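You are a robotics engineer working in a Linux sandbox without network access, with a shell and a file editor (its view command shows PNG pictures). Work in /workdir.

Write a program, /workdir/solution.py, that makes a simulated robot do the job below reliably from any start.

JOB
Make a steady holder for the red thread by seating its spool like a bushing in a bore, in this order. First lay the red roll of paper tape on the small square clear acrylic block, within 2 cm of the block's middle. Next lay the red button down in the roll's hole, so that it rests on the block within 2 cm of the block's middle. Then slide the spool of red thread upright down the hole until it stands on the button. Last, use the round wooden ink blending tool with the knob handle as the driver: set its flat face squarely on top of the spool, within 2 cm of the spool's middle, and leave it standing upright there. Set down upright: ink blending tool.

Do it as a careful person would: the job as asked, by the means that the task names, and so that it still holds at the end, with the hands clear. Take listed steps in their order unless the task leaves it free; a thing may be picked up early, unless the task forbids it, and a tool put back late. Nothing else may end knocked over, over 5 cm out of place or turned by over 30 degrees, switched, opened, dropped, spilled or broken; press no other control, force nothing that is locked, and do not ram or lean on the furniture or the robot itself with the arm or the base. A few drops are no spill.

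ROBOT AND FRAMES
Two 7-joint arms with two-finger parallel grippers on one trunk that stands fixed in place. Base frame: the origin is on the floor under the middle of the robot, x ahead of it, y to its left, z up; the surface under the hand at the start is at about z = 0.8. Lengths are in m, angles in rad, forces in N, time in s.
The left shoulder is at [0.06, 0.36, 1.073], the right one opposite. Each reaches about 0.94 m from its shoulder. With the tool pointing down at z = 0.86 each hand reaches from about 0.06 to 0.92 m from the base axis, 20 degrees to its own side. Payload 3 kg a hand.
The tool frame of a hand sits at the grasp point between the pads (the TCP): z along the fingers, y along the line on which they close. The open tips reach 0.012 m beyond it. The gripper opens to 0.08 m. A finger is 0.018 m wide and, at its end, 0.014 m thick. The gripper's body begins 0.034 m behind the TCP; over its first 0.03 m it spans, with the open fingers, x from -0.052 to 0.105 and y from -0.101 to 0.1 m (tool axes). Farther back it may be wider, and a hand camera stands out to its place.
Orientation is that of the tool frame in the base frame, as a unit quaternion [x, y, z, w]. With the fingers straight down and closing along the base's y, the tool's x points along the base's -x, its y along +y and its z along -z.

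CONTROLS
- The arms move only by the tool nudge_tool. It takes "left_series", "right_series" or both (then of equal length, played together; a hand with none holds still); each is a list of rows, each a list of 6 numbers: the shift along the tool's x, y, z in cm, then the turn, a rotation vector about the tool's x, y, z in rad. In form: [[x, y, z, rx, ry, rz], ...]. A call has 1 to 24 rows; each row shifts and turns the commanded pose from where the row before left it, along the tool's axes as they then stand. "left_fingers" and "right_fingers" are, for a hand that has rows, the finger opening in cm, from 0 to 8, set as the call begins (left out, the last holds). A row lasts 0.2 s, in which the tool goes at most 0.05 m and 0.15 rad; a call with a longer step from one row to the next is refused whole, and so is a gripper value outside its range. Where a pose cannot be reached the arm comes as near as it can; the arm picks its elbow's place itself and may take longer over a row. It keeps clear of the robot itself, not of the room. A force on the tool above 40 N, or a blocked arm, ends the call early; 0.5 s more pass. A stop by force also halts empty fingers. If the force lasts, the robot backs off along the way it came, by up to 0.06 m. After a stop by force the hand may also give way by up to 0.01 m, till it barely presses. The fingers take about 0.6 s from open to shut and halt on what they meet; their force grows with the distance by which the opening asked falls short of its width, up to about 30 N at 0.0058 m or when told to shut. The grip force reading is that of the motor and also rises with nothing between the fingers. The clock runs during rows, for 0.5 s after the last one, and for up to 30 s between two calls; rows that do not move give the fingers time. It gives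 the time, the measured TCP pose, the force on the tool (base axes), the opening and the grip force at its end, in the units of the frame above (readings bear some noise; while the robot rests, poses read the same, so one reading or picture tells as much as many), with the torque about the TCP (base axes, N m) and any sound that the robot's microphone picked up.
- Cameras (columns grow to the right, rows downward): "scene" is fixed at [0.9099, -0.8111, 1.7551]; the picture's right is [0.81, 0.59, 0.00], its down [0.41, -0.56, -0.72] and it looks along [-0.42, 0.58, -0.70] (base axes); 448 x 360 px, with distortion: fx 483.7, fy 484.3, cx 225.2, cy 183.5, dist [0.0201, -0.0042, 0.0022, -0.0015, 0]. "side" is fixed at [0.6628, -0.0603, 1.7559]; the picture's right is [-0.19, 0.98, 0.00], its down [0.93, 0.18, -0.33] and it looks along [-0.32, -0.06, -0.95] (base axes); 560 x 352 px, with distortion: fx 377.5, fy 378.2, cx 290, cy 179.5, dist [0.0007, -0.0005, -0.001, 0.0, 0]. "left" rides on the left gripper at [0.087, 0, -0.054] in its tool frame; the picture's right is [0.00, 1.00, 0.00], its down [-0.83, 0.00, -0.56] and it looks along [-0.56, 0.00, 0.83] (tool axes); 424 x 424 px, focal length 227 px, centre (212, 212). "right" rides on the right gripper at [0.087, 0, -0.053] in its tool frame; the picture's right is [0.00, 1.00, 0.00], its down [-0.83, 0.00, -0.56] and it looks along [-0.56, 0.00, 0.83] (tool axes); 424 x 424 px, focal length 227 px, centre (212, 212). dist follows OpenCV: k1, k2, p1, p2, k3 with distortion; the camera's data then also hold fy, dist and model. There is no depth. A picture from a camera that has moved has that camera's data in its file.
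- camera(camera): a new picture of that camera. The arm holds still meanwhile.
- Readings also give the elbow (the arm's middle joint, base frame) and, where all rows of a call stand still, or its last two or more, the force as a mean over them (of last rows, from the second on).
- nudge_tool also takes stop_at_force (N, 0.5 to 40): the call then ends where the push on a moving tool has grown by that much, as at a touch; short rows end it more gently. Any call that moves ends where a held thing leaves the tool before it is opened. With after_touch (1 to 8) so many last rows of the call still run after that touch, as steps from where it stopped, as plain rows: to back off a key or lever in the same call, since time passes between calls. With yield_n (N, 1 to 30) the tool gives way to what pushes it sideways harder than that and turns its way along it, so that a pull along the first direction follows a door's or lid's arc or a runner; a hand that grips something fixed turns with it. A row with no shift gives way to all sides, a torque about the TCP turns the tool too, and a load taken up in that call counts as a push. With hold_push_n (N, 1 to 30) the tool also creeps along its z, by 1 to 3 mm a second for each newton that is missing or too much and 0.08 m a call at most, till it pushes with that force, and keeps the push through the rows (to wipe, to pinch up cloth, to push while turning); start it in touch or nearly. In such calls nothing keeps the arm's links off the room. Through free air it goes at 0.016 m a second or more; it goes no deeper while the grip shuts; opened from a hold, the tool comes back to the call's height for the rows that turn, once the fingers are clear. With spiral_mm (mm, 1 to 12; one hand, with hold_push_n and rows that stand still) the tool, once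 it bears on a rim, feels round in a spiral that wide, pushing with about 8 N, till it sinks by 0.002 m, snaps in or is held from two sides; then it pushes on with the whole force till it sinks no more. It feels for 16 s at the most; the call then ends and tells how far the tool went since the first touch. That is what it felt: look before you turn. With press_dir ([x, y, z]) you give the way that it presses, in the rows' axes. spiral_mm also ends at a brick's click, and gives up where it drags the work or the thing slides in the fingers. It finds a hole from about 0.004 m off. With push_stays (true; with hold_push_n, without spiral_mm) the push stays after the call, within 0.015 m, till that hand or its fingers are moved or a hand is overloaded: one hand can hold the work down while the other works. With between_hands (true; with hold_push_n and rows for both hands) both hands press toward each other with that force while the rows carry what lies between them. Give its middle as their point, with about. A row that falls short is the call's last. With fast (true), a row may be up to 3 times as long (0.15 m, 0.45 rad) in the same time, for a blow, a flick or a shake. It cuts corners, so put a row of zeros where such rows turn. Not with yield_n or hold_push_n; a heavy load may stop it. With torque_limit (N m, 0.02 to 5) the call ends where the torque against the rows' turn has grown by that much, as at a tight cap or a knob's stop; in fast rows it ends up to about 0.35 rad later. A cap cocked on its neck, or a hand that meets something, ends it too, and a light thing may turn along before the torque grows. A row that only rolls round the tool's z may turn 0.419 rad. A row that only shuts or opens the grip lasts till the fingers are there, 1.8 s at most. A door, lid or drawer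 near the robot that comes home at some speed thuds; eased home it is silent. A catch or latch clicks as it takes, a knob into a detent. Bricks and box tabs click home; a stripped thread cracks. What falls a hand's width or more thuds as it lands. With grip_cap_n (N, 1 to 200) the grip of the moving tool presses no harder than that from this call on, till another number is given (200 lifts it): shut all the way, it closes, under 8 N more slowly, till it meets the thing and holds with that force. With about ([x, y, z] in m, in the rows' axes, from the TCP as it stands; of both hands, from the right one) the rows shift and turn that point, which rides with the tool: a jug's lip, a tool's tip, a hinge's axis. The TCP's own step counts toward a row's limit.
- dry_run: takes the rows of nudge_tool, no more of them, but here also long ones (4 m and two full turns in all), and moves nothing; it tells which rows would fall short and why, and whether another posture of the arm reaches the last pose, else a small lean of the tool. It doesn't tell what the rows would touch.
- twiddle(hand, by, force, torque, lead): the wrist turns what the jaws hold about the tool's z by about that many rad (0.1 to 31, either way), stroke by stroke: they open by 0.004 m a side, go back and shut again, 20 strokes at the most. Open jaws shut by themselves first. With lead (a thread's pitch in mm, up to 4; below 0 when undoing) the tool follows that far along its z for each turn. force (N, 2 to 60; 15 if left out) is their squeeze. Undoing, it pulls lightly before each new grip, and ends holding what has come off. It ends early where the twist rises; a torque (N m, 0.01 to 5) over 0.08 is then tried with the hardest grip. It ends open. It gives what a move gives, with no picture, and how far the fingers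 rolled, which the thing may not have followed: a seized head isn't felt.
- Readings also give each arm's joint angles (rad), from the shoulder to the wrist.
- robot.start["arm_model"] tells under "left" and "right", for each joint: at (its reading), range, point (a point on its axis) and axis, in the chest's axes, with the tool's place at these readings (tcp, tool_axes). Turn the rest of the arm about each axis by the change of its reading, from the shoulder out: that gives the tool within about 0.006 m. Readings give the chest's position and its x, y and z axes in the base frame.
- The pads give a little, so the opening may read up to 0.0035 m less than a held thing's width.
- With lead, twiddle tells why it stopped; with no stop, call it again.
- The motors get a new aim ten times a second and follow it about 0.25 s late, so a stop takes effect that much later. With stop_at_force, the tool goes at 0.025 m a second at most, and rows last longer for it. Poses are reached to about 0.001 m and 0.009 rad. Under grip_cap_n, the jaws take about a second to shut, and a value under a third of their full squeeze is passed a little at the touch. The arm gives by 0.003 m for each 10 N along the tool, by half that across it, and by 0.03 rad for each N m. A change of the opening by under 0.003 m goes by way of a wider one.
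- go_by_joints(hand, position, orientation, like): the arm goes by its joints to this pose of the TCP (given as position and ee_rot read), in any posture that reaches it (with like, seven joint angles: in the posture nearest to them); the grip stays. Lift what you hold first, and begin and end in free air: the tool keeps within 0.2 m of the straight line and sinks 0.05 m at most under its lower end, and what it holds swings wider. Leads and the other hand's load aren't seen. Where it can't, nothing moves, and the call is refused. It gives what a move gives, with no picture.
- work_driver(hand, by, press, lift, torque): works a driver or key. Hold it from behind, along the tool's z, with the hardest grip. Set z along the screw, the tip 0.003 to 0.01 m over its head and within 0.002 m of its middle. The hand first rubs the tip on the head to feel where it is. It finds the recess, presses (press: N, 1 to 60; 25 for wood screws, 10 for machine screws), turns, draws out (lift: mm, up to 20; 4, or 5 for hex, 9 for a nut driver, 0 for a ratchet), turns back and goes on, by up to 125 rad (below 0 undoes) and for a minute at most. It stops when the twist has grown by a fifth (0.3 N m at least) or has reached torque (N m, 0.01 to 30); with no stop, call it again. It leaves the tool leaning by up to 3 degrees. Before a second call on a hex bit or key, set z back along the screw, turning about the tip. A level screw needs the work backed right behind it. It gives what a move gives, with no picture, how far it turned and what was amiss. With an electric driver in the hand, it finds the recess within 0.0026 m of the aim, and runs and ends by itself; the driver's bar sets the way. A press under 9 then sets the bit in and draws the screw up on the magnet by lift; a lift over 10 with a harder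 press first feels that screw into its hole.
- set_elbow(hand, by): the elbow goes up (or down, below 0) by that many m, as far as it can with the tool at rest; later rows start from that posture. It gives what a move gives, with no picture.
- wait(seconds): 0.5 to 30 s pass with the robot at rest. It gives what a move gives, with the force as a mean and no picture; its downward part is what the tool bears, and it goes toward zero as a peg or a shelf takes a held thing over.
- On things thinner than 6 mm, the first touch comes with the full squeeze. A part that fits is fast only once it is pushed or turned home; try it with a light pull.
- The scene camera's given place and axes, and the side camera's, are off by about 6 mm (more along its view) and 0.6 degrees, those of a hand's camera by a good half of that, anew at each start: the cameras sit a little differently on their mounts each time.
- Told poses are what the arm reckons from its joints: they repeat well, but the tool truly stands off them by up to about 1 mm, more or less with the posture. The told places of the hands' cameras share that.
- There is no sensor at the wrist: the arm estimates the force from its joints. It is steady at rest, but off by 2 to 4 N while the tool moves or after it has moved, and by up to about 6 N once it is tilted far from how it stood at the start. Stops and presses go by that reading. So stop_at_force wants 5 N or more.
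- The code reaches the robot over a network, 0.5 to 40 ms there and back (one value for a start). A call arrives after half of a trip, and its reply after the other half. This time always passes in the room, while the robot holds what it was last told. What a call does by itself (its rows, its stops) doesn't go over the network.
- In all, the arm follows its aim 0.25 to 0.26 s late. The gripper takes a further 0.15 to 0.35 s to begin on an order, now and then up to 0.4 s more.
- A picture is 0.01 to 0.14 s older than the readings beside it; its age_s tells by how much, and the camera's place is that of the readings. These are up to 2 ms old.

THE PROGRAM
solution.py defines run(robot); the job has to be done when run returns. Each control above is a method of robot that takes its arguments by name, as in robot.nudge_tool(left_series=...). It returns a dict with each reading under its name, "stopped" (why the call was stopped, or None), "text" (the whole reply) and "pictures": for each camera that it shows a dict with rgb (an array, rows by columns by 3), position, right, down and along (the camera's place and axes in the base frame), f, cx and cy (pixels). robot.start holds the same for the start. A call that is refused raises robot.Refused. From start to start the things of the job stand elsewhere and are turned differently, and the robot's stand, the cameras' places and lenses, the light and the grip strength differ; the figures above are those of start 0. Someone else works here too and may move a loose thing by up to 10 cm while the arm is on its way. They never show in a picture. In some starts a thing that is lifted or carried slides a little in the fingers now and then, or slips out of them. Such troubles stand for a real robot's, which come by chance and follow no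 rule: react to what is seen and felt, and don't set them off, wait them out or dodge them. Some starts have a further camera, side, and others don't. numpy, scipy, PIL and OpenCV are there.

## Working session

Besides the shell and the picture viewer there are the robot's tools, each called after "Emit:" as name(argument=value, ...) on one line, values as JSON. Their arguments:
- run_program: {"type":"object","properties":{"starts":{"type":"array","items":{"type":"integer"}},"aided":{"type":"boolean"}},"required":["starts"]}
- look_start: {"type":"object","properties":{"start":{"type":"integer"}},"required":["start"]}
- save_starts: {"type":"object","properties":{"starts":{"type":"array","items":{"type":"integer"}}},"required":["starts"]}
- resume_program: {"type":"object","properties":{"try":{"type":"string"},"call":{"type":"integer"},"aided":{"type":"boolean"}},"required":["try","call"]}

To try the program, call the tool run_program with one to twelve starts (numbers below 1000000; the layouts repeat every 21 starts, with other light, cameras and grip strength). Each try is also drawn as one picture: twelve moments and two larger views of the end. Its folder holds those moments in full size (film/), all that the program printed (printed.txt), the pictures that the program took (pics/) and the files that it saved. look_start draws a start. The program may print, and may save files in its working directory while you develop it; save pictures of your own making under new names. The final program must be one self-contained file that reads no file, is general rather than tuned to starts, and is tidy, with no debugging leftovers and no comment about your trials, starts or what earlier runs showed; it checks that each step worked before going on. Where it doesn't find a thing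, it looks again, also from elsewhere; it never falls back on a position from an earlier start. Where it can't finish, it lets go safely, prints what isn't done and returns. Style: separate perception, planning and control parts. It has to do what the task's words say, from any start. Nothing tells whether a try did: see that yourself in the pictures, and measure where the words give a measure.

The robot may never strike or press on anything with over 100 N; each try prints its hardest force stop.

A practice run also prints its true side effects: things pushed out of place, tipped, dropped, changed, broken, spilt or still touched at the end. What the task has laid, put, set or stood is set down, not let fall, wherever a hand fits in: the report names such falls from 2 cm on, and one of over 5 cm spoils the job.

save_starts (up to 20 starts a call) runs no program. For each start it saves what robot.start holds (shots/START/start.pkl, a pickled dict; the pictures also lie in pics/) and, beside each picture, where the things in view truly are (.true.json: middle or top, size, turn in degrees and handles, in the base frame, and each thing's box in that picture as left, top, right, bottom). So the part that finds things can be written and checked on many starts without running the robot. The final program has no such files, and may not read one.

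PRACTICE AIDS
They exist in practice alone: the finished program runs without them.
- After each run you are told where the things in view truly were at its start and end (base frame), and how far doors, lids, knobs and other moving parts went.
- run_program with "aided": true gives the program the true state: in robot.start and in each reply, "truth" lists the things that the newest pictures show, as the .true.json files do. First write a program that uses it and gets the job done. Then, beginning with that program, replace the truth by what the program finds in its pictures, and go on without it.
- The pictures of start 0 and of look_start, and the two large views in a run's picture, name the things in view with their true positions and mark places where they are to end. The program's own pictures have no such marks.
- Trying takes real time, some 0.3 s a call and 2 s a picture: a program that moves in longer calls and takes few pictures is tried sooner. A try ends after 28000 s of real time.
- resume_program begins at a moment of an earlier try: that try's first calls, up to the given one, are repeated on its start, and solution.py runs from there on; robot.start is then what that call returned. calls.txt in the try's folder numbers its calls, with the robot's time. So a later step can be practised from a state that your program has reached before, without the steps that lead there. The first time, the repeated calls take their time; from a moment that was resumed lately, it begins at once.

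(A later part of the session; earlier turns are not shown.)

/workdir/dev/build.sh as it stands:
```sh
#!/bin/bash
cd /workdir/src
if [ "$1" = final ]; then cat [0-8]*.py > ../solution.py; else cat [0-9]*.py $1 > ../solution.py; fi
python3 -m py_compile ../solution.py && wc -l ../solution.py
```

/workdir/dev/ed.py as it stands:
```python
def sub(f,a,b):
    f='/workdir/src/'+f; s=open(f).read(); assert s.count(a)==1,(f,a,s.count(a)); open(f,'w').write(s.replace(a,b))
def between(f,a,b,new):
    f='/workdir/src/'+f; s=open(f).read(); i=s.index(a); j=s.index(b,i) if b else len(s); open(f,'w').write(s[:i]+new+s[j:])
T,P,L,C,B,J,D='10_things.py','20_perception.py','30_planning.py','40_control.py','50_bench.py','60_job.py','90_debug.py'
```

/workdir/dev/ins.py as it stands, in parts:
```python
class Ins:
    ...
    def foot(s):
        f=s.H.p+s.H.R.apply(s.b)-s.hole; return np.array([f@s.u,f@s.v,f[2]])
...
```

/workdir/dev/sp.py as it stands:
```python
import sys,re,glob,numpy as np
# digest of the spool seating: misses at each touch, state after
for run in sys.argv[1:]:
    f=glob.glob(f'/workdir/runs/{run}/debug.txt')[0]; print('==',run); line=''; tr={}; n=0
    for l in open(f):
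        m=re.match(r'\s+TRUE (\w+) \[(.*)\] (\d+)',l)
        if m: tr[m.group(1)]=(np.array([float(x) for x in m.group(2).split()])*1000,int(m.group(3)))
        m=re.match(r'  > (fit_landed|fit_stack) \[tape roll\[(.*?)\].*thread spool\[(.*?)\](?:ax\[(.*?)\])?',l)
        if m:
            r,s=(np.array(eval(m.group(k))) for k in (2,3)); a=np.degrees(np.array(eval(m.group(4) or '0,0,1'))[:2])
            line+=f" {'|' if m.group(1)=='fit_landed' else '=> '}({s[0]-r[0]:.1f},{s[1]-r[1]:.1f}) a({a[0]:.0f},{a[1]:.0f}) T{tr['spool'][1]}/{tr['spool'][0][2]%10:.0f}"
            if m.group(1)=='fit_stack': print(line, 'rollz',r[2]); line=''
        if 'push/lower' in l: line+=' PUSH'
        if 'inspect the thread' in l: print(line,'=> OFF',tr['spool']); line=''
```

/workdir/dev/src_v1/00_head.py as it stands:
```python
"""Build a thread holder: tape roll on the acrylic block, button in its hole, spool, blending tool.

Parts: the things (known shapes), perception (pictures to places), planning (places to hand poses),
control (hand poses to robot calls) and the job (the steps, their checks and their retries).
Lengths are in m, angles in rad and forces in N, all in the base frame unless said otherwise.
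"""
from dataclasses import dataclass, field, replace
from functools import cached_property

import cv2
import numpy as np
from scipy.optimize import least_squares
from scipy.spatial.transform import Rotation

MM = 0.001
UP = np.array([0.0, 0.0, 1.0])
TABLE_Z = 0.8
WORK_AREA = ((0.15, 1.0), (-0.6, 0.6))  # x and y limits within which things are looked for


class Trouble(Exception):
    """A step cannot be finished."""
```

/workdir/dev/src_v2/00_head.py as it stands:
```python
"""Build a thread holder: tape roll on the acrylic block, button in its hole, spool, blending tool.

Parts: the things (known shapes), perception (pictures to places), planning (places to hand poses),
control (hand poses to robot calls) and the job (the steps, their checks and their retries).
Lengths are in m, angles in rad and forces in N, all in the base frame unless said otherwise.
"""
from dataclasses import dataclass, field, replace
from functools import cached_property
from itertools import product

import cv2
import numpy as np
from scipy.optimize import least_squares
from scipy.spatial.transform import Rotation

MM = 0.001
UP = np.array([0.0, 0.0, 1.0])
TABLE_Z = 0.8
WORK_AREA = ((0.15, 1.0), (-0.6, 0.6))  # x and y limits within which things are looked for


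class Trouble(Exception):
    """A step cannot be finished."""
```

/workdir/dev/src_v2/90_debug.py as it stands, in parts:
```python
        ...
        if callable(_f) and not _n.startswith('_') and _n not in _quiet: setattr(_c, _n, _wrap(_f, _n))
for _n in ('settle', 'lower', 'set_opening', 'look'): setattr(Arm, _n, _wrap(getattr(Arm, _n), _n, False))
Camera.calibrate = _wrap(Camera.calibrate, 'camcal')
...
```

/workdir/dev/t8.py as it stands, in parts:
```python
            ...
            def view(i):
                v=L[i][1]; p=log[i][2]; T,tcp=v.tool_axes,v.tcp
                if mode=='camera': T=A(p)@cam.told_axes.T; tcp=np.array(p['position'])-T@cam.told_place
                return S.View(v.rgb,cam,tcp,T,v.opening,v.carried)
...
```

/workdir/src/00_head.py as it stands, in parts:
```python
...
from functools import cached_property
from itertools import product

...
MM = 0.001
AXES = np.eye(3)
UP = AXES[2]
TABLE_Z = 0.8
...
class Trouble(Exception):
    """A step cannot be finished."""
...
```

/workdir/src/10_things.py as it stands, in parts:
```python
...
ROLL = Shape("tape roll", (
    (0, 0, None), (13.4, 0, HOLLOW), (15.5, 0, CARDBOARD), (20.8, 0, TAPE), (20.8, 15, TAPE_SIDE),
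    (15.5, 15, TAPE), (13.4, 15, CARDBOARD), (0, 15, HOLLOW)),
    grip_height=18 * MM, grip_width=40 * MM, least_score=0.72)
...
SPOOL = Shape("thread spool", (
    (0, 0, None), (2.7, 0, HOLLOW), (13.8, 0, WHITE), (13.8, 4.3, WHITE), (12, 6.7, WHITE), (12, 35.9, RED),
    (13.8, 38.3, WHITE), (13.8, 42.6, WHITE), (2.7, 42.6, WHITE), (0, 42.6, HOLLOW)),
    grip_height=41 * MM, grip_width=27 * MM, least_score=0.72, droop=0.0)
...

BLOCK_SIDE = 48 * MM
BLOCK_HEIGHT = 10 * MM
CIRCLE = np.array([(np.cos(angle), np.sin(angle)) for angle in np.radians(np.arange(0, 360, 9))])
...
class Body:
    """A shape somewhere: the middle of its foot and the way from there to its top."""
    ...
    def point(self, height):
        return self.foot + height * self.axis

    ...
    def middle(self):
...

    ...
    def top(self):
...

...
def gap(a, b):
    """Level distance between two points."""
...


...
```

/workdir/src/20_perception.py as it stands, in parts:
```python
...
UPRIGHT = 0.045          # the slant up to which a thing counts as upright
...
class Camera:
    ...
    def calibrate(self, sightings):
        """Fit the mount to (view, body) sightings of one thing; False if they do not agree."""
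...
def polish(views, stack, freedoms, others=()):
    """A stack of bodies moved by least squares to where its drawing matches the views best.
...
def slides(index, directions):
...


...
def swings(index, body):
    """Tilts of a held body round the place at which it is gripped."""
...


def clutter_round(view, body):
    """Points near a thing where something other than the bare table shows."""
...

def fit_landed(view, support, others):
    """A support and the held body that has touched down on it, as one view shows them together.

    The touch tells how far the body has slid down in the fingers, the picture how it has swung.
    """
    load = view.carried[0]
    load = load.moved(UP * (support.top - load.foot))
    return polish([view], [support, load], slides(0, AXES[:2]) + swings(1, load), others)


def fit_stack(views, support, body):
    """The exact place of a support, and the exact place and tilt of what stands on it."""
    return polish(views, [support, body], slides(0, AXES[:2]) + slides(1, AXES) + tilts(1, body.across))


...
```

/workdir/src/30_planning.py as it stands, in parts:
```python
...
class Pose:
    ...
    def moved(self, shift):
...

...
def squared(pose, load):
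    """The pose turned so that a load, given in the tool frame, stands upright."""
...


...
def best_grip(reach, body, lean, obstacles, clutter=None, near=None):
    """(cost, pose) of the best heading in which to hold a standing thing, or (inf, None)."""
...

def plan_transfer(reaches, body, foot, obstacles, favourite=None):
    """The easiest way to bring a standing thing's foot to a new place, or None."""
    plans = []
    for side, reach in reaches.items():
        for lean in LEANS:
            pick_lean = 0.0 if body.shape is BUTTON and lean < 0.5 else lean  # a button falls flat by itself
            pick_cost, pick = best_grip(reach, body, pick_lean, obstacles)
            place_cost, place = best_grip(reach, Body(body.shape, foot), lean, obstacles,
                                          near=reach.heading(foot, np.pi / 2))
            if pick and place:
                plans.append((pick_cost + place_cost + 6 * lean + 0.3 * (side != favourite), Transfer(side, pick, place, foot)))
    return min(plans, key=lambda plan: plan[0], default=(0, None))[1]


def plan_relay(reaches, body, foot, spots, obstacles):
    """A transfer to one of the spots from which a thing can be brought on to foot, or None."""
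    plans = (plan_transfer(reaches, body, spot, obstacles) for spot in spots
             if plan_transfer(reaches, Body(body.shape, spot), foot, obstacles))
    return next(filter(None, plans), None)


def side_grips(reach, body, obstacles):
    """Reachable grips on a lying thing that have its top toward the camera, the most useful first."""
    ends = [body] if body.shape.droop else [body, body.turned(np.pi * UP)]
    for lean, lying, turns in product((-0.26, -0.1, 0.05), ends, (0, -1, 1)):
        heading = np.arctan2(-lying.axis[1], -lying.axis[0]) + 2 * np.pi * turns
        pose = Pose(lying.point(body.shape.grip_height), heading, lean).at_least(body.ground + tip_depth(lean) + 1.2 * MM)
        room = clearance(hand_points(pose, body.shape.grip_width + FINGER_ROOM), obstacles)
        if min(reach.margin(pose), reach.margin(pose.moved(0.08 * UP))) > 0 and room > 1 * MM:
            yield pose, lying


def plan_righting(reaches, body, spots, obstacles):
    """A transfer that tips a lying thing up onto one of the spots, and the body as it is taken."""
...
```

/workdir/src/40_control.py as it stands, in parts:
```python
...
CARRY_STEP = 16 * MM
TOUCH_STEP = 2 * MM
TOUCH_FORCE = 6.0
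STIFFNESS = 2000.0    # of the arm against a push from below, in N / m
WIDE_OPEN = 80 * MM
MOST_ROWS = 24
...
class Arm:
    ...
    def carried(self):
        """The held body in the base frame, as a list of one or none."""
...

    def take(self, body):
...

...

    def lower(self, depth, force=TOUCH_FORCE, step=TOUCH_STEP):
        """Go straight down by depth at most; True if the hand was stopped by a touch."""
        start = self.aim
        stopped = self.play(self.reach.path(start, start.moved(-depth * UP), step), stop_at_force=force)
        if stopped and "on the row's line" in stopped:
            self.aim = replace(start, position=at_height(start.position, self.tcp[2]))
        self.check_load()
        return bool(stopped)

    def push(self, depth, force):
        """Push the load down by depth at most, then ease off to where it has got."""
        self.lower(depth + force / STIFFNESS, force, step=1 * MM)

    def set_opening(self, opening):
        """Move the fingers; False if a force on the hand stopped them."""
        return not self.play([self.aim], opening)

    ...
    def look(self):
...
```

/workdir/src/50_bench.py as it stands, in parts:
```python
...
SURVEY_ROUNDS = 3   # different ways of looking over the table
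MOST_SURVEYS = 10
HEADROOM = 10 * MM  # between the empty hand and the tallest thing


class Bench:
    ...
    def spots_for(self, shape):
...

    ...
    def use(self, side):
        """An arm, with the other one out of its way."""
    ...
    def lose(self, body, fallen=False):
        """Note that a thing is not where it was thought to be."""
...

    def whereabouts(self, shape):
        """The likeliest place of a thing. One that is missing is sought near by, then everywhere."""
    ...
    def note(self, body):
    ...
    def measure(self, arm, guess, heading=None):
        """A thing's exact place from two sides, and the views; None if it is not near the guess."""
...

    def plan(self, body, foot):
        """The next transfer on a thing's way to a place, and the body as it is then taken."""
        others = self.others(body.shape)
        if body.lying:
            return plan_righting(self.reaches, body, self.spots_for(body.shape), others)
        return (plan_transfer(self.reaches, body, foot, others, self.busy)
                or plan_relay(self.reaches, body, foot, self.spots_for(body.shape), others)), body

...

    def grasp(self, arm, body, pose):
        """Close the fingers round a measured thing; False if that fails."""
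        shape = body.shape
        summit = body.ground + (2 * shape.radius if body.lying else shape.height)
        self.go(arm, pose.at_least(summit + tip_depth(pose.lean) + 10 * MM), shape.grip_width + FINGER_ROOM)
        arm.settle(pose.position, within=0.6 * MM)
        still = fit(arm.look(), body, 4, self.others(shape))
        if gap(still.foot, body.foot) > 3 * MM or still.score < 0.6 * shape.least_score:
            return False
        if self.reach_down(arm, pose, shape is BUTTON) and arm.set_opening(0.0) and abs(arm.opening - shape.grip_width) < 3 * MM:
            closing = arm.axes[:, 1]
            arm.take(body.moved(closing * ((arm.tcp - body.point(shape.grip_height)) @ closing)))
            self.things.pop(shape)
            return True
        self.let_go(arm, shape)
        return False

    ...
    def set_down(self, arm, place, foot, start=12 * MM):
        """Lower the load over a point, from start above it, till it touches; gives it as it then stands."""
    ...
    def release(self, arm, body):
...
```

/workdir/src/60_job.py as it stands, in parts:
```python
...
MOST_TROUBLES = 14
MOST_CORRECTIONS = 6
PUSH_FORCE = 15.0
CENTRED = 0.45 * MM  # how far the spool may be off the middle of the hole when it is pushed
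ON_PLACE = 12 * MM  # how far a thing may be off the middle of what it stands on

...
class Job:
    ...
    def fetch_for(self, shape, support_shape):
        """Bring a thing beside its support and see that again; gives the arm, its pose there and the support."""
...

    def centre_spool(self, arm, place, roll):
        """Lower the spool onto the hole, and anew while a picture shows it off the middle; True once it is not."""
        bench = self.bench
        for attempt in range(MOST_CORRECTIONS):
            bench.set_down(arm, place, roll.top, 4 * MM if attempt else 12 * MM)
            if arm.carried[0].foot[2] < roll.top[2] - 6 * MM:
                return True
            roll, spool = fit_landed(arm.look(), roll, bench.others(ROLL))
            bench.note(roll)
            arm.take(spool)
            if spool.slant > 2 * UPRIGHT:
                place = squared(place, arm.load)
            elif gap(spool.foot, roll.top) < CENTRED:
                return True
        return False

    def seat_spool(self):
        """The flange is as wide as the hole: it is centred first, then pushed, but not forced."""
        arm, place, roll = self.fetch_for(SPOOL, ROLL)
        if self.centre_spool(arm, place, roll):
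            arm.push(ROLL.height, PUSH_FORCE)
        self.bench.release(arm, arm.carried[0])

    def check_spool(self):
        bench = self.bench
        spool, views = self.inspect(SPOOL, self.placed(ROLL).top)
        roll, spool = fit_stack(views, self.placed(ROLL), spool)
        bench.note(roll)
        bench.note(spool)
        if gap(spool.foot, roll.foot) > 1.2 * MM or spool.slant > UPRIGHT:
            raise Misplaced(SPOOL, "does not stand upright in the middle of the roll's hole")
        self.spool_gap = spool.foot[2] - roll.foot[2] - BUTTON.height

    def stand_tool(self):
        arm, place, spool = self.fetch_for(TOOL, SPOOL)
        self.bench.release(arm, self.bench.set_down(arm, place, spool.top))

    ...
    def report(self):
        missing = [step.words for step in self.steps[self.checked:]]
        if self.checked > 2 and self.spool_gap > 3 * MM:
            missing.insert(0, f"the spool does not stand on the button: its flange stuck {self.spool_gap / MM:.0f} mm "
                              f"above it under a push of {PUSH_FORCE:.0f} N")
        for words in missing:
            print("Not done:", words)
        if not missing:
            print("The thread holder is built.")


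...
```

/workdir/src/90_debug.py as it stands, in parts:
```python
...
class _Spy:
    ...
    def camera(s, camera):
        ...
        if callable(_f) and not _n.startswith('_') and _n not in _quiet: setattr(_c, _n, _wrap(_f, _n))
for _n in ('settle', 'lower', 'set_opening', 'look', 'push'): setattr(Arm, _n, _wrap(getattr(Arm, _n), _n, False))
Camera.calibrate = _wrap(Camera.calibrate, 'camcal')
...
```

```bash
cd /workdir/dev; python3 - <<'E'
from ed import *
between(P,'def fit_landed','def fit_stack','''def fit_landed(view, roll, others):
    """The roll and the held spool that has touched down in its mouth, as one view shows them together.

    The touch tells how far the spool has slid down in the fingers, the picture how it has swung.
    """
    spool = view.carried[0]
    spool = spool.moved(UP * (roll.point(ROLL.height - MOUTH_DEPTH) - spool.foot))
    return polish([view], [roll, spool], slides(0, AXES[:2]) + swings(1, spool), others)


''')
sub(T,'BLOCK_SIDE = 48 * MM\n',"MOUTH_DEPTH = 0.6 * MM  # how far a centred spool sinks before its flange meets the hole's wall\nBLOCK_SIDE = 48 * MM\n")
between(C,'    def push','    def set_opening','')
sub(C,'STIFFNESS = 2000.0    # of the arm against a push from below, in N / m\n','')
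sub(C,'TOUCH_STEP = 2 * MM\n','')
sub(C,'def lower(self, depth, force=TOUCH_FORCE, step=TOUCH_STEP):','def lower(self, depth, step):')
sub(C,'stop_at_force=force)','stop_at_force=TOUCH_FORCE)')
sub(L,'def plan_transfer(reaches, body, foot, obstacles, favourite=None):','def plan_transfer(reaches, body, foot, obstacles, favourite=None, clutter=None):')
sub(L,'best_grip(reach, body, pick_lean, obstacles)\n','best_grip(reach, body, pick_lean, obstacles, clutter)\n')
between(L,'def plan_relay','def side_grips','''def relay_spots(reaches, shape, foot, spots, obstacles):
    """The spots from which a thing can be brought on to foot."""
    return (spot for spot in spots if plan_transfer(reaches, Body(shape, spot), foot, obstacles))


''')
between(B,'    def plan(','    def grasp','''    def plan(self, body, foot, sides, clutter=None):
        """The next transfer by one of the arms on a thing's way to a place, and the body as it is then taken.

        A lying thing is stood up first; one that no single arm can bring there goes by way of a free spot.
        """
        reaches = {side: self.reaches[side] for side in sides}
        others, spots = self.others(body.shape), self.spots_for(body.shape)
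        if body.lying:
            return plan_righting(reaches, body, spots, others)
        goals = chain([foot], relay_spots(self.reaches, body.shape, foot, spots, others))
        plans = (plan_transfer(reaches, body, goal, others, self.busy, clutter) for goal in goals)
        return next(filter(None, plans), None), body

    def fetch(self, shape, foot):
        """Pick a thing up to bring its foot to a place; gives the arm and the pose for that place."""
        refuted = []
        for _ in range(MOST_PICKS):
            guess = self.whereabouts(shape)
            plan = self.plan(guess, foot, self.arms)[0]
            if plan is None:
                self.things.pop(shape)
                continue
            arm = self.use(plan.side)
            if not arm.camera.calibrated:
                self.calibrate(arm)
                continue
            body, views = self.measure(arm, guess, plan.pick.heading)
            if body is None:
                self.lose(guess)
                if any(gap(guess.middle, point) < 20 * MM for point in refuted):
                    self.traces.pop(shape)
                refuted.append(guess.middle)
                continue
            if body.ground < TABLE_Z + 1.5 * MM:
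                body = body.moved(UP * (TABLE_Z - body.ground))
            if not body.lying and body.ground < TABLE_Z + 6 * MM:
                self.homes[shape] = body.foot
            plan, body = self.plan(body, foot, [arm.side], clutter_round(views[0], body))
            if plan is not None and self.grasp(arm, body, plan.pick):
                if plan.foot is foot:
                    return arm, plan.place
                self.release(arm, self.set_down(arm, plan.place, plan.foot))
        raise Trouble(f"the {shape.name} could not be picked up")

''')
sub(B,'MOST_SURVEYS = 10\n','MOST_SURVEYS = 10\nMOST_PICKS = 12\n')
sub('00_head.py','from itertools import product','from itertools import chain, product')
sub(J,'PUSH_FORCE = 15.0\nCENTRED = 0.45 * MM  # how far the spool may be off the middle of the hole when it is pushed\n','CENTRED = 0.6 * MM  # how far the spool may be off the middle of the hole when it is let go\n')
between(J,'    def centre_spool','    def check_spool','''    def seat_spool(self):
        """Lower the spool as far as it goes without force, and anew while a picture shows it off the middle."""
        bench = self.bench
        arm, place, roll = self.fetch_for(SPOOL, ROLL)
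        for attempt in range(MOST_CORRECTIONS):
            bench.set_down(arm, place, roll.top, 4 * MM if attempt else 12 * MM)
            if arm.carried[0].foot[2] < roll.top[2] - 8 * MM:
                break
            roll, spool = fit_landed(arm.look(), roll, bench.others(ROLL))
            bench.note(roll)
            arm.take(spool)
            if spool.slant > 2 * UPRIGHT:
                place = squared(place, arm.load)
            elif gap(spool.foot, roll.top) < CENTRED:
                break
        else:
            raise Trouble("the spool could not be centred on the roll's hole")
        bench.release(arm, arm.carried[0])

''')
between(J,'            missing.insert(0','        for words in missing','''            missing.insert(0, f"the spool does not stand on the button: its flange sticks in the roll's hole "
                              f"about {self.spool_gap / MM:.0f} mm above it and was not forced")
''')
sub(J,'MOST_CORRECTIONS = 6','MOST_CORRECTIONS = 8')
sub(D,"'set_opening', 'look', 'push')","'set_opening', 'look')")
E
./build.sh
cat > short.sh <<'E'
#!/bin/bash
for d in /workdir/runs/$1_*; do echo "$(basename $d): $(grep -v '^cpu' $d/printed.txt | cut -c1-70 | uniq -c | tr -s ' ' | tr '\n' ';')"; done
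E
chmod +x short.sh
```

```text
1703 ../solution.py
```

Emit:
run_program(starts=[10,15,16,17,18], aided=true)

```text
start 10: the program ran to its end; ended at 1600 s after 838 calls; force stops 0; side effects: spool red tipped; picture: runs/038_start10/film.png
truly, at the start (base frame, m): red paper tape roll middle [0.312, -0.089, 0.807], turned 141.0 degrees; small acrylic block middle [0.612, -0.008, 0.809], turned -75.0 degrees; button middle [0.375, -0.008, 0.802], turned -165.0 degrees; thread spool middle [0.413, 0.167, 0.821], turned -76.0 degrees; ink blending tool middle [0.42, 0.32, 0.832], turned 46.0 degrees; button middle [0.455, -0.2, 0.802], turned -90.0 degrees; large acrylic block middle [0.555, 0.275, 0.806], turned -82.0 degrees; white background card middle [0.57, 0.4, 0.8], turned -94.0 degrees; medium silver snowflake middle [0.627, 0.003, 0.804], turned -88.0 degrees; large silver snowflake middle [0.684, -0.034, 0.804], turned -33.0 degrees; white card panel middle [0.668, -0.005, 0.804], turned -129.0 degrees; grid paper pad middle [0.674, -0.011, 0.802], turned -90.0 degrees; teal sparkle pen middle [0.527, -0.364, 0.806], turned 92.0 degrees; cream note card middle [0.655, 0.275, 0.8], turned -87.0 degrees; silver sparkle pen middle [0.564, -0.368, 0.806], turned 95.0 degrees; small silver snowflake middle [0.669, 0.033, 0.804], turned -67.0 degrees
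truly, at the end (base frame, m): red paper tape roll middle [0.619, -0.012, 0.822], turned 80.0 degrees; small acrylic block middle [0.616, -0.009, 0.809], turned -75.0 degrees; button middle [0.618, -0.012, 0.816], turned 120.0 degrees; thread spool middle [0.577, -0.055, 0.825], turned 113.0 degrees; ink blending tool middle [0.42, 0.32, 0.832], turned 46.0 degrees; art brush middle [0.515, 0.62, 0.805], turned -88.0 degrees; die press crank middle [0.647, -0.645, 0.926], turned to 0.0 degrees (shut 0.0, open 1440.0); gold glitter card middle [0.545, -0.63, 0.8], turned -86.0 degrees; medium snowflake die middle [0.545, -0.525, 0.8], turned -90.0 degrees; fine-tip glue bottle middle [0.455, -0.4, 0.812], turned -90.0 degrees; red square card middle [0.545, -0.735, 0.8], turned -93.0 degrees; glue nozzle middle [0.495, -0.4, 0.812], turned -90.0 degrees; teal pen cap middle [0.529, -0.42, 0.806], turned 92.0 degrees; silver pen cap middle [0.569, -0.424, 0.806], turned 95.0 degrees
truly, parts that move: third advent drawer slides from 0 (shut) to 92 (open) mm: 0 at the start, 0 to 0 on the way, 0 at the end; die press crank turns from 0 (shut) to 1440 (open) degrees: 0 at the start, 0 to 0 on the way, 0 at the end
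Trouble: the thread spool is off its place
Trouble: the thread spool is off its place
Trouble: the thread spool does not stand where it was set
Trouble: the thread spool is off its place
Trouble: the thread spool is off its place
Trouble: the thread spool is off its place
Trouble: the thread spool is off its place
Trouble: the thread spool is off its place
Trouble: the thread spool is off its place
Trouble: the thread spool does not stand where it was set
Trouble: the thread spool is off its place
Trouble: the thread spool is off its place
Trouble: the thread spool is off its place
Trouble: the thread spool does not stand where it was set
Not done: slide the spool into the roll's hole
Not done: stand the blending tool on the spool
cpu 260

start 15: the program ran to its end; ended at 1593 s after 891 calls; force stops 0; side effects: none; picture: runs/038_start15/film.png
truly, at the start (base frame, m): red paper tape roll middle [0.454, 0.029, 0.807], turned -105.0 degrees; small acrylic block middle [0.612, -0.058, 0.809], turned -75.0 degrees; button middle [0.36, -0.348, 0.802], turned 28.0 degrees; thread spool middle [0.493, -0.03, 0.821], turned 8.0 degrees; ink blending tool middle [0.381, -0.029, 0.832], turned 6.0 degrees; button middle [0.455, -0.25, 0.802], turned -90.0 degrees; teal sparkle pen middle [0.527, -0.415, 0.806], turned 92.0 degrees; silver sparkle pen middle [0.564, -0.418, 0.806], turned 95.0 degrees; large acrylic block middle [0.555, 0.225, 0.806], turned -82.0 degrees; cream note card middle [0.655, 0.225, 0.8], turned -87.0 degrees; glue nozzle middle [0.495, -0.45, 0.812], turned -90.0 degrees; fine-tip glue bottle middle [0.455, -0.45, 0.812], turned -90.0 degrees; small silver snowflake middle [0.669, -0.017, 0.804], turned -67.0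 degrees; gold sparkle pen middle [0.601, -0.422, 0.806], turned 98.0 degrees; medium silver snowflake middle [0.627, -0.048, 0.804], turned -88.0 degrees; blue ink pad lid middle [0.755, 0.225, 0.812], turned -95.0 degrees
truly, at the end (base frame, m): red paper tape roll middle [0.618, -0.06, 0.822], turned -131.0 degrees; small acrylic block middle [0.615, -0.06, 0.809], turned -74.0 degrees; thread spool middle [0.617, -0.06, 0.85], turned 104.0 degrees; ink blending tool middle [0.381, -0.029, 0.832], turned 6.0 degrees; fine-tip glue bottle middle [0.455, -0.45, 0.812], turned -90.0 degrees; die press crank middle [0.647, -0.695, 0.926], turned to 0.0 degrees (shut 0.0, open 1440.0); glue nozzle middle [0.495, -0.45, 0.812], turned -90.0 degrees; medium snowflake die middle [0.545, -0.575, 0.8], turned -90.0 degrees; gold glitter card middle [0.545, -0.68, 0.8], turned -86.0 degrees; teal pen cap middle [0.529, -0.47, 0.806], turned 92.0 degrees; powdered gift tag middle [0.6, 0.65, 0.8], turned -96.0 degrees; red square card middle [0.545, -0.785, 0.8], turned -93.0 degrees; silver pen cap middle [0.569, -0.474, 0.806], turned 95.0 degrees; teal sparkle pen middle [0.527, -0.415, 0.806], turned 92.0 degrees; gold pen cap middle [0.608, -0.477, 0.806], turned 98.0 degrees; silver sparkle pen middle [0.564, -0.418, 0.806], turned 95.0 degrees
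truly, parts that move: third advent drawer slides from 0 (shut) to 92 (open) mm: 0 at the start, 0 to 0 on the way, 0 at the end; second advent drawer slides from 0 (shut) to 92 (open) mm: 0 at the start, 0 to 0 on the way, 0 at the end; die press crank turns from 0 (shut) to 1440 (open) degrees: 0 at the start, 0 to 0 on the way, 0 at the end
Trouble: the thread spool is off its place
Trouble: the thread spool is off its place
Trouble: the thread spool is off its place
Trouble: the thread spool is off its place
Trouble: the thread spool is off its place
Trouble: the thread spool is off its place
Trouble: the left arm cannot reach [ 0.312 -0.358  0.934]
Trouble: the thread spool could not be picked up
Trouble: the thread spool is off its place
Trouble: the thread spool is off its place
Trouble: the thread spool is off its place
Trouble: the thread spool does not stand where it was set
Trouble: the thread spool is off its place
Trouble: the thread spool does not stand upright in the middle of the roll's hole
Not done: slide the spool into the roll's hole
Not done: stand the blending tool on the spool
cpu 144

start 16: the program ran to its end; ended at 1710 s after 826 calls; force stops 0; side effects: none; picture: runs/038_start16/film.png
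truly, at the start (base frame, m): red paper tape roll middle [0.505, -0.232, 0.807], turned -39.0 degrees; small acrylic block middle [0.712, -0.008, 0.809], turned -75.0 degrees; button middle [0.53, -0.014, 0.802], turned -26.0 degrees; thread spool middle [0.598, 0.409, 0.821], turned -162.0 degrees; ink blending tool middle [0.483, 0.14, 0.832], turned -137.0 degrees; button middle [0.555, -0.2, 0.802], turned -90.0 degrees; medium silver snowflake middle [0.727, 0.002, 0.804], turned -88.0 degrees; teal sparkle pen middle [0.627, -0.365, 0.806], turned 92.0 degrees; white card panel middle [0.768, -0.005, 0.804], turned -129.0 degrees; large silver snowflake middle [0.784, -0.034, 0.804], turned -33.0 degrees; grid paper pad middle [0.774, -0.011, 0.802], turned -90.0 degrees; silver sparkle pen middle [0.664, -0.368, 0.806], turned 95.0 degrees; small silver snowflake middle [0.769, 0.033, 0.804], turned -67.0 degrees; large acrylic block middle [0.655, 0.275, 0.806], turned -82.0 degrees; fine-tip glue bottle middle [0.555, -0.4, 0.812], turned -90.0 degrees; glue nozzle middle [0.595, -0.4, 0.812], turned -90.0 degrees
truly, at the end (base frame, m): red paper tape roll middle [0.722, 0.017, 0.82], turned -112.0 degrees; small acrylic block middle [0.714, -0.009, 0.809], turned -74.0 degrees; button middle [0.72, 0.011, 0.816], turned -100.0 degrees; thread spool middle [0.6, 0.408, 0.821], turned -34.0 degrees; ink blending tool middle [0.483, 0.14, 0.832], turned -137.0 degrees; art brush middle [0.615, 0.62, 0.805], turned -88.0 degrees; fine-tip glue bottle middle [0.555, -0.4, 0.812], turned -90.0 degrees; gold glitter card middle [0.645, -0.63, 0.8], turned -86.0 degrees
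truly, parts that move: star punch button slides from 0 (shut) to 8 (open) mm: -0 at the start, -0 to -0 on the way, -0 at the end
Trouble: the thread spool slipped out of the fingers
Trouble: the thread spool slipped out of the fingers
Trouble: the thread spool is off its place
Trouble: the thread spool does not stand upright in the middle of the roll's hole
Trouble: the thread spool does not stand upright in the middle of the roll's hole
Trouble: the thread spool is off its place
Trouble: the thread spool does not stand upright in the middle of the roll's hole
Trouble: the thread spool is off its place
Trouble: the thread spool is off its place
Trouble: the tape roll has gone from its place
Trouble: the tape roll does not stand where it was set
Trouble: the tape roll could not be picked up
Trouble: the tape roll is nowhere to be seen
Trouble: the tape roll is nowhere to be seen
Not done: lay the tape roll on the block
Not done: lay the red button in the roll's hole
Not done: slide the spool into the roll's hole
Not done: stand the blending tool on the spool
cpu 270

start 17: the program ran to its end; ended at 1956 s after 1092 calls; force stops 0; side effects: spool red tipped; picture: runs/038_start17/film.png
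truly, at the start (base frame, m): red paper tape roll middle [0.462, -0.198, 0.807], turned 77.0 degrees; small acrylic block middle [0.612, -0.058, 0.809], turned -75.0 degrees; button middle [0.282, -0.089, 0.802], turned 174.0 degrees; thread spool middle [0.353, 0.146, 0.821], turned 20.0 degrees; ink blending tool middle [0.426, 0.223, 0.832], turned 118.0 degrees; large acrylic block middle [0.555, 0.225, 0.806], turned -82.0 degrees; white background card middle [0.57, 0.35, 0.8], turned -94.0 degrees; cream note card middle [0.655, 0.225, 0.8], turned -87.0 degrees; button middle [0.455, -0.25, 0.802], turned -90.0 degrees; medium silver snowflake middle [0.627, -0.048, 0.804], turned -88.0 degrees; large silver snowflake middle [0.684, -0.084, 0.804], turned -33.0 degrees; white card panel middle [0.668, -0.055, 0.804], turned -129.0 degrees; grid paper pad middle [0.674, -0.061, 0.802], turned -90.0 degrees; noel stamp middle [0.735, 0.32, 0.813], turned -100.0 degrees; small silver snowflake middle [0.669, -0.017, 0.804], turned -67.0 degrees; blue ink pad lid middle [0.755, 0.225, 0.812], turned -95.0 degrees
truly, at the end (base frame, m): red paper tape roll middle [0.618, -0.063, 0.822], turned 3.0 degrees; small acrylic block middle [0.615, -0.061, 0.809], turned -74.0 degrees; button middle [0.617, -0.063, 0.816], turned 109.0 degrees; thread spool middle [0.617, -0.065, 0.85], turned -123.0 degrees; ink blending tool middle [0.426, 0.223, 0.832], turned 118.0 degrees; fine-tip glue bottle middle [0.455, -0.45, 0.812], turned -90.0 degrees; art brush middle [0.515, 0.57, 0.805], turned -88.0 degrees; glue nozzle middle [0.495, -0.45, 0.812], turned -90.0 degrees; medium snowflake die middle [0.545, -0.575, 0.8], turned -90.0 degrees; gold glitter card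 middle [0.545, -0.68, 0.8], turned -86.0 degrees; teal pen cap middle [0.529, -0.47, 0.806], turned 92.0 degrees; red square card middle [0.545, -0.785, 0.8], turned -93.0 degrees; silver pen cap middle [0.569, -0.474, 0.806], turned 95.0 degrees; teal sparkle pen middle [0.527, -0.415, 0.806], turned 92.0 degrees; gold pen cap middle [0.608, -0.477, 0.806], turned 98.0 degrees; silver sparkle pen middle [0.564, -0.418, 0.806], turned 95.0 degrees
truly, parts that move: third advent drawer slides from 0 (shut) to 92 (open) mm: 0 at the start, 0 to 0 on the way, 0 at the end; second advent drawer slides from 0 (shut) to 92 (open) mm: 0 at the start, 0 to 0 on the way, 0 at the end
Trouble: the thread spool is off its place
Trouble: the thread spool could not be picked up
Trouble: the thread spool could not be picked up
Trouble: the thread spool could not be picked up
Trouble: the thread spool is off its place
Trouble: the thread spool is off its place
Trouble: the thread spool is off its place
Trouble: the thread spool is off its place
Trouble: the thread spool is off its place
Trouble: the thread spool does not stand where it was set
Trouble: the thread spool does not stand where it was set
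Trouble: the thread spool is off its place
Trouble: the thread spool is off its place
Trouble: the thread spool is off its place
Not done: slide the spool into the roll's hole
Not done: stand the blending tool on the spool
cpu 160

start 18: the program ran to its end; ended at 961 s after 580 calls; force stops 1, the hardest at 40 N; side effects: none; picture: runs/038_start18/film.png
truly, at the start (base frame, m): red paper tape roll middle [0.384, 0.067, 0.807], turned -77.0 degrees; small acrylic block middle [0.662, -0.058, 0.809], turned -75.0 degrees; button middle [0.435, -0.326, 0.802], turned 130.0 degrees; thread spool middle [0.404, 0.163, 0.821], turned -81.0 degrees; ink blending tool middle [0.371, -0.136, 0.832], turned 11.0 degrees; large acrylic block middle [0.605, 0.225, 0.806], turned -82.0 degrees; button middle [0.505, -0.25, 0.802], turned -90.0 degrees; white background card middle [0.62, 0.35, 0.8], turned -94.0 degrees; cream note card middle [0.705, 0.225, 0.8], turned -87.0 degrees; teal sparkle pen middle [0.577, -0.415, 0.806], turned 92.0 degrees; silver sparkle pen middle [0.614, -0.418, 0.806], turned 95.0 degrees; medium silver snowflake middle [0.677, -0.048, 0.804], turned -88.0 degrees; gold sparkle pen middle [0.651, -0.422, 0.806], turned 98.0 degrees; large silver snowflake middle [0.734, -0.084, 0.804], turned -33.0 degrees; wax picker middle [0.685, -0.397, 0.804], turned -3.0 degrees; white card panel middle [0.718, -0.055, 0.804], turned -129.0 degrees
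truly, at the end (base frame, m): red paper tape roll middle [0.666, -0.058, 0.822], turned -40.0 degrees; small acrylic block middle [0.665, -0.056, 0.809], turned -75.0 degrees; button middle [0.664, -0.059, 0.816], turned -118.0 degrees; thread spool middle [0.666, -0.058, 0.85], turned 70.0 degrees; ink blending tool middle [0.371, -0.136, 0.832], turned 11.0 degrees; fine-tip glue bottle middle [0.505, -0.45, 0.812], turned -90.0 degrees; glue nozzle middle [0.545, -0.45, 0.812], turned -90.0 degrees; medium snowflake die middle [0.595, -0.575, 0.8], turned -90.0 degrees; gold glitter card middle [0.595, -0.68, 0.8], turned -86.0 degrees; die press crank middle [0.697, -0.695, 0.926], turned to 0.0 degrees (shut 0.0, open 1440.0); teal pen cap middle [0.579, -0.47, 0.806], turned 92.0 degrees; red square card middle [0.595, -0.785, 0.8], turned -93.0 degrees
truly, parts that move: die press bed slides from 0 (shut) to 220 (open) mm: 0 at the start, 0 to 0 on the way, 0 at the end; die press crank turns from 0 (shut) to 1440 (open) degrees: 0 at the start, 0 to 0 on the way, 0 at the end
Trouble: the thread spool does not stand upright in the middle of the roll's hole
Trouble: the thread spool is off its place
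Trouble: the thread spool is off its place
Trouble: the thread spool is off its place
Trouble: the thread spool is off its place
Trouble: the thread spool is off its place
Trouble: the thread spool does not stand upright in the middle of the roll's hole
Trouble: the thread spool is off its place
Trouble: the thread spool is off its place
Trouble: the thread spool is off its place
Trouble: the thread spool is off its place
Trouble: the thread spool is off its place
Trouble: the thread spool is off its place
Trouble: the thread spool does not stand upright in the middle of the roll's hole
Not done: slide the spool into the roll's hole
Not done: stand the blending tool on the spool
cpu 54
```

```bash
cd /workdir; ls src runs | tail -40; wc -l src/*; python3 dev/sp.py 038_start10 038_start18 | head -120
```

```text
030_start1
030_start4
030_start5
030_start6
030_start7
030_start8
031_start1
032_start0
032_start6
032_start7
032_start9
033_start0
033_start7
034_start10
034_start11
034_start12
034_start13
034_start7
034_start9
035_start0
036_start0
037_start10
037_start11
037_start13
037_start14
038_start10
038_start15
038_start16
038_start17
038_start18

src:
00_head.py
10_things.py
20_perception.py
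30_planning.py
40_control.py
50_bench.py
60_job.py
90_debug.py
   40 src/00_head.py
  148 src/10_things.py
  468 src/20_perception.py
  312 src/30_planning.py
  132 src/40_control.py
  299 src/50_bench.py
  203 src/60_job.py
  101 src/90_debug.py
 1703 total
== 038_start10
 |(-0.4,-2.9) a(2,4) T0/1 |(0.0,-0.7) a(2,4) T0/1 |(-0.1,-0.6) a(2,4) T0/1 => OFF (array([611., -13., 850.]), 15)
 |(0.0,-1.8) a(-1,3) T2/0 |(-0.1,-0.7) a(-0,4) T2/1 |(0.1,-0.8) a(-0,4) T2/1 |(0.3,-0.8) a(-0,4) T2/1 |(0.1,-0.3) a(0,4) T2/1 => OFF (array([572., -33., 825.]), 180)
 |(-0.7,-1.9) a(1,3) T180/0 |(-0.4,-0.9) a(2,4) T180/1 |(0.3,-0.7) a(2,4) T180/1 |(0.3,0.1) a(2,4) T180/1 => OFF (array([591., -61., 825.]), 0)
 |(-0.7,-1.3) a(1,2) T0/0 |(-0.1,-1.1) a(2,3) T0/1 |(-0.4,0.1) a(2,4) T0/1 => OFF (array([590., -72., 825.]), 180)
 |(-0.8,-3.2) a(1,3) T180/1 |(-0.8,0.0) a(1,3) T180/1 |(0.5,0.2) a(1,3) T180/1 => OFF (array([578., -36., 825.]), 0)
 |(-0.6,-1.5) a(0,2) T1/0 |(-0.1,-1.0) a(1,3) T1/1 |(0.4,0.2) a(1,3) T1/1 => OFF (array([592., -68., 825.]), 180)
 |(-0.7,-1.7) a(1,3) T180/0 |(0.1,-0.8) a(1,4) T179/1 |(0.3,0.1) a(1,3) T179/1 => OFF (array([579., -55., 825.]), 0)
 |(-0.8,-1.5) a(1,2) T0/0 |(0.5,-0.3) a(1,3) T0/1 => OFF (array([586., -66., 825.]), 180)
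 |(-0.9,-1.8) a(1,2) T180/0 |(-0.6,-1.4) a(1,3) T180/1 |(0.4,-0.3) a(2,3) T180/1 => OFF (array([600., -60., 825.]), 0)
 |(0.2,-2.5) a(1,4) T1/1 |(-0.1,0.2) a(1,4) T1/1 => OFF (array([618., -98., 818.]), 90)
 |(-0.6,-3.0) a(1,3) T1/1 |(-0.2,-0.4) a(1,3) T1/1 => OFF (array([615., -16., 849.]), 22)
 |(-0.3,-1.8) a(-0,2) T2/0 |(-0.5,-0.8) a(0,3) T2/1 |(-1.0,0.2) a(1,3) T2/1 |(0.0,-0.2) a(0,3) T2/1 => OFF (array([616., -14., 850.]), 15)
 |(0.1,-2.3) a(-1,3) T2/0 |(-0.4,-0.6) a(-0,3) T2/1 |(0.0,-0.2) a(0,3) T2/1 => OFF (array([615., -15., 850.]), 20)
 |(-0.5,-1.7) a(0,2) T2/0 |(0.1,-0.9) a(1,3) T2/1 |(0.0,-0.5) a(1,3) T2/1 => OFF (array([577., -55., 825.]), 180)
== 038_start18
 |(-0.9,1.7) a(1,-2) T0/0 |(0.6,0.6) a(2,-3) T0/1 |(0.0,0.4) a(2,-3) T0/1 => (0.5,-1.7) a(-2,4) T5/0 rollz 813.4
 |(-0.9,0.8) a(1,-1) T1/0 |(0.1,0.4) a(2,-1) T1/1 => OFF (array([663., -60., 850.]), 5)
 |(-0.8,0.9) a(1,-2) T0/0 |(-0.5,0.1) a(2,-2) T0/1 => OFF (array([662., -57., 850.]), 12)
 |(-0.8,0.8) a(1,-1) T1/0 |(0.4,0.9) a(1,-2) T1/1 |(0.3,0.2) a(1,-2) T1/1 => OFF (array([660., -57., 850.]), 15)
 |(-0.4,0.6) a(1,-1) T2/0 |(0.3,0.4) a(1,-1) T2/1 => OFF (array([661., -58., 850.]), 11)
 |(-0.9,0.9) a(1,-1) T1/0 |(0.2,-0.2) a(2,-2) T1/1 => OFF (array([662., -57., 850.]), 13)
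 |(-0.9,0.5) a(1,-1) T1/0 |(-0.2,0.2) a(2,-1) T1/1 => (0.4,-1.8) a(-2,4) T5/0 rollz 813.4
 |(-0.9,0.8) a(2,-1) T1/0 |(0.1,0.7) a(2,-2) T1/1 |(0.9,0.2) a(2,-2) T1/1 |(0.7,0.5) a(2,-3) T1/1 |(-0.4,0.0) a(2,-2) T1/1 => OFF (array([663., -57., 850.]), 13)
 |(-0.9,0.9) a(2,-1) T1/0 |(0.1,0.2) a(2,-2) T1/1 => OFF (array([663., -58., 850.]), 8)
 |(-0.9,1.0) a(2,-1) T1/0 |(0.1,0.9) a(2,-3) T1/1 |(-0.2,-0.2) a(2,-2) T1/1 => OFF (array([663., -56., 850.]), 13)
 |(-1.0,0.8) a(3,-1) T2/0 |(-0.1,0.4) a(4,-2) T2/1 => OFF (array([662., -57., 850.]), 12)
 |(-0.3,1.1) a(1,-1) T1/0 |(-0.4,0.0) a(1,-2) T0/1 => OFF (array([664., -54., 850.]), 17)
 |(-0.2,0.8) a(1,-1) T1/1 |(-1.0,0.1) a(1,-1) T1/1 |(-0.2,-0.4) a(1,-1) T1/1 => OFF (array([665., -55., 850.]), 13)
 |(-0.5,1.0) a(1,-1) T1/0 |(-0.2,0.3) a(2,-1) T1/1 => (0.5,-1.8) a(-2,4) T5/0 rollz 813.4
```

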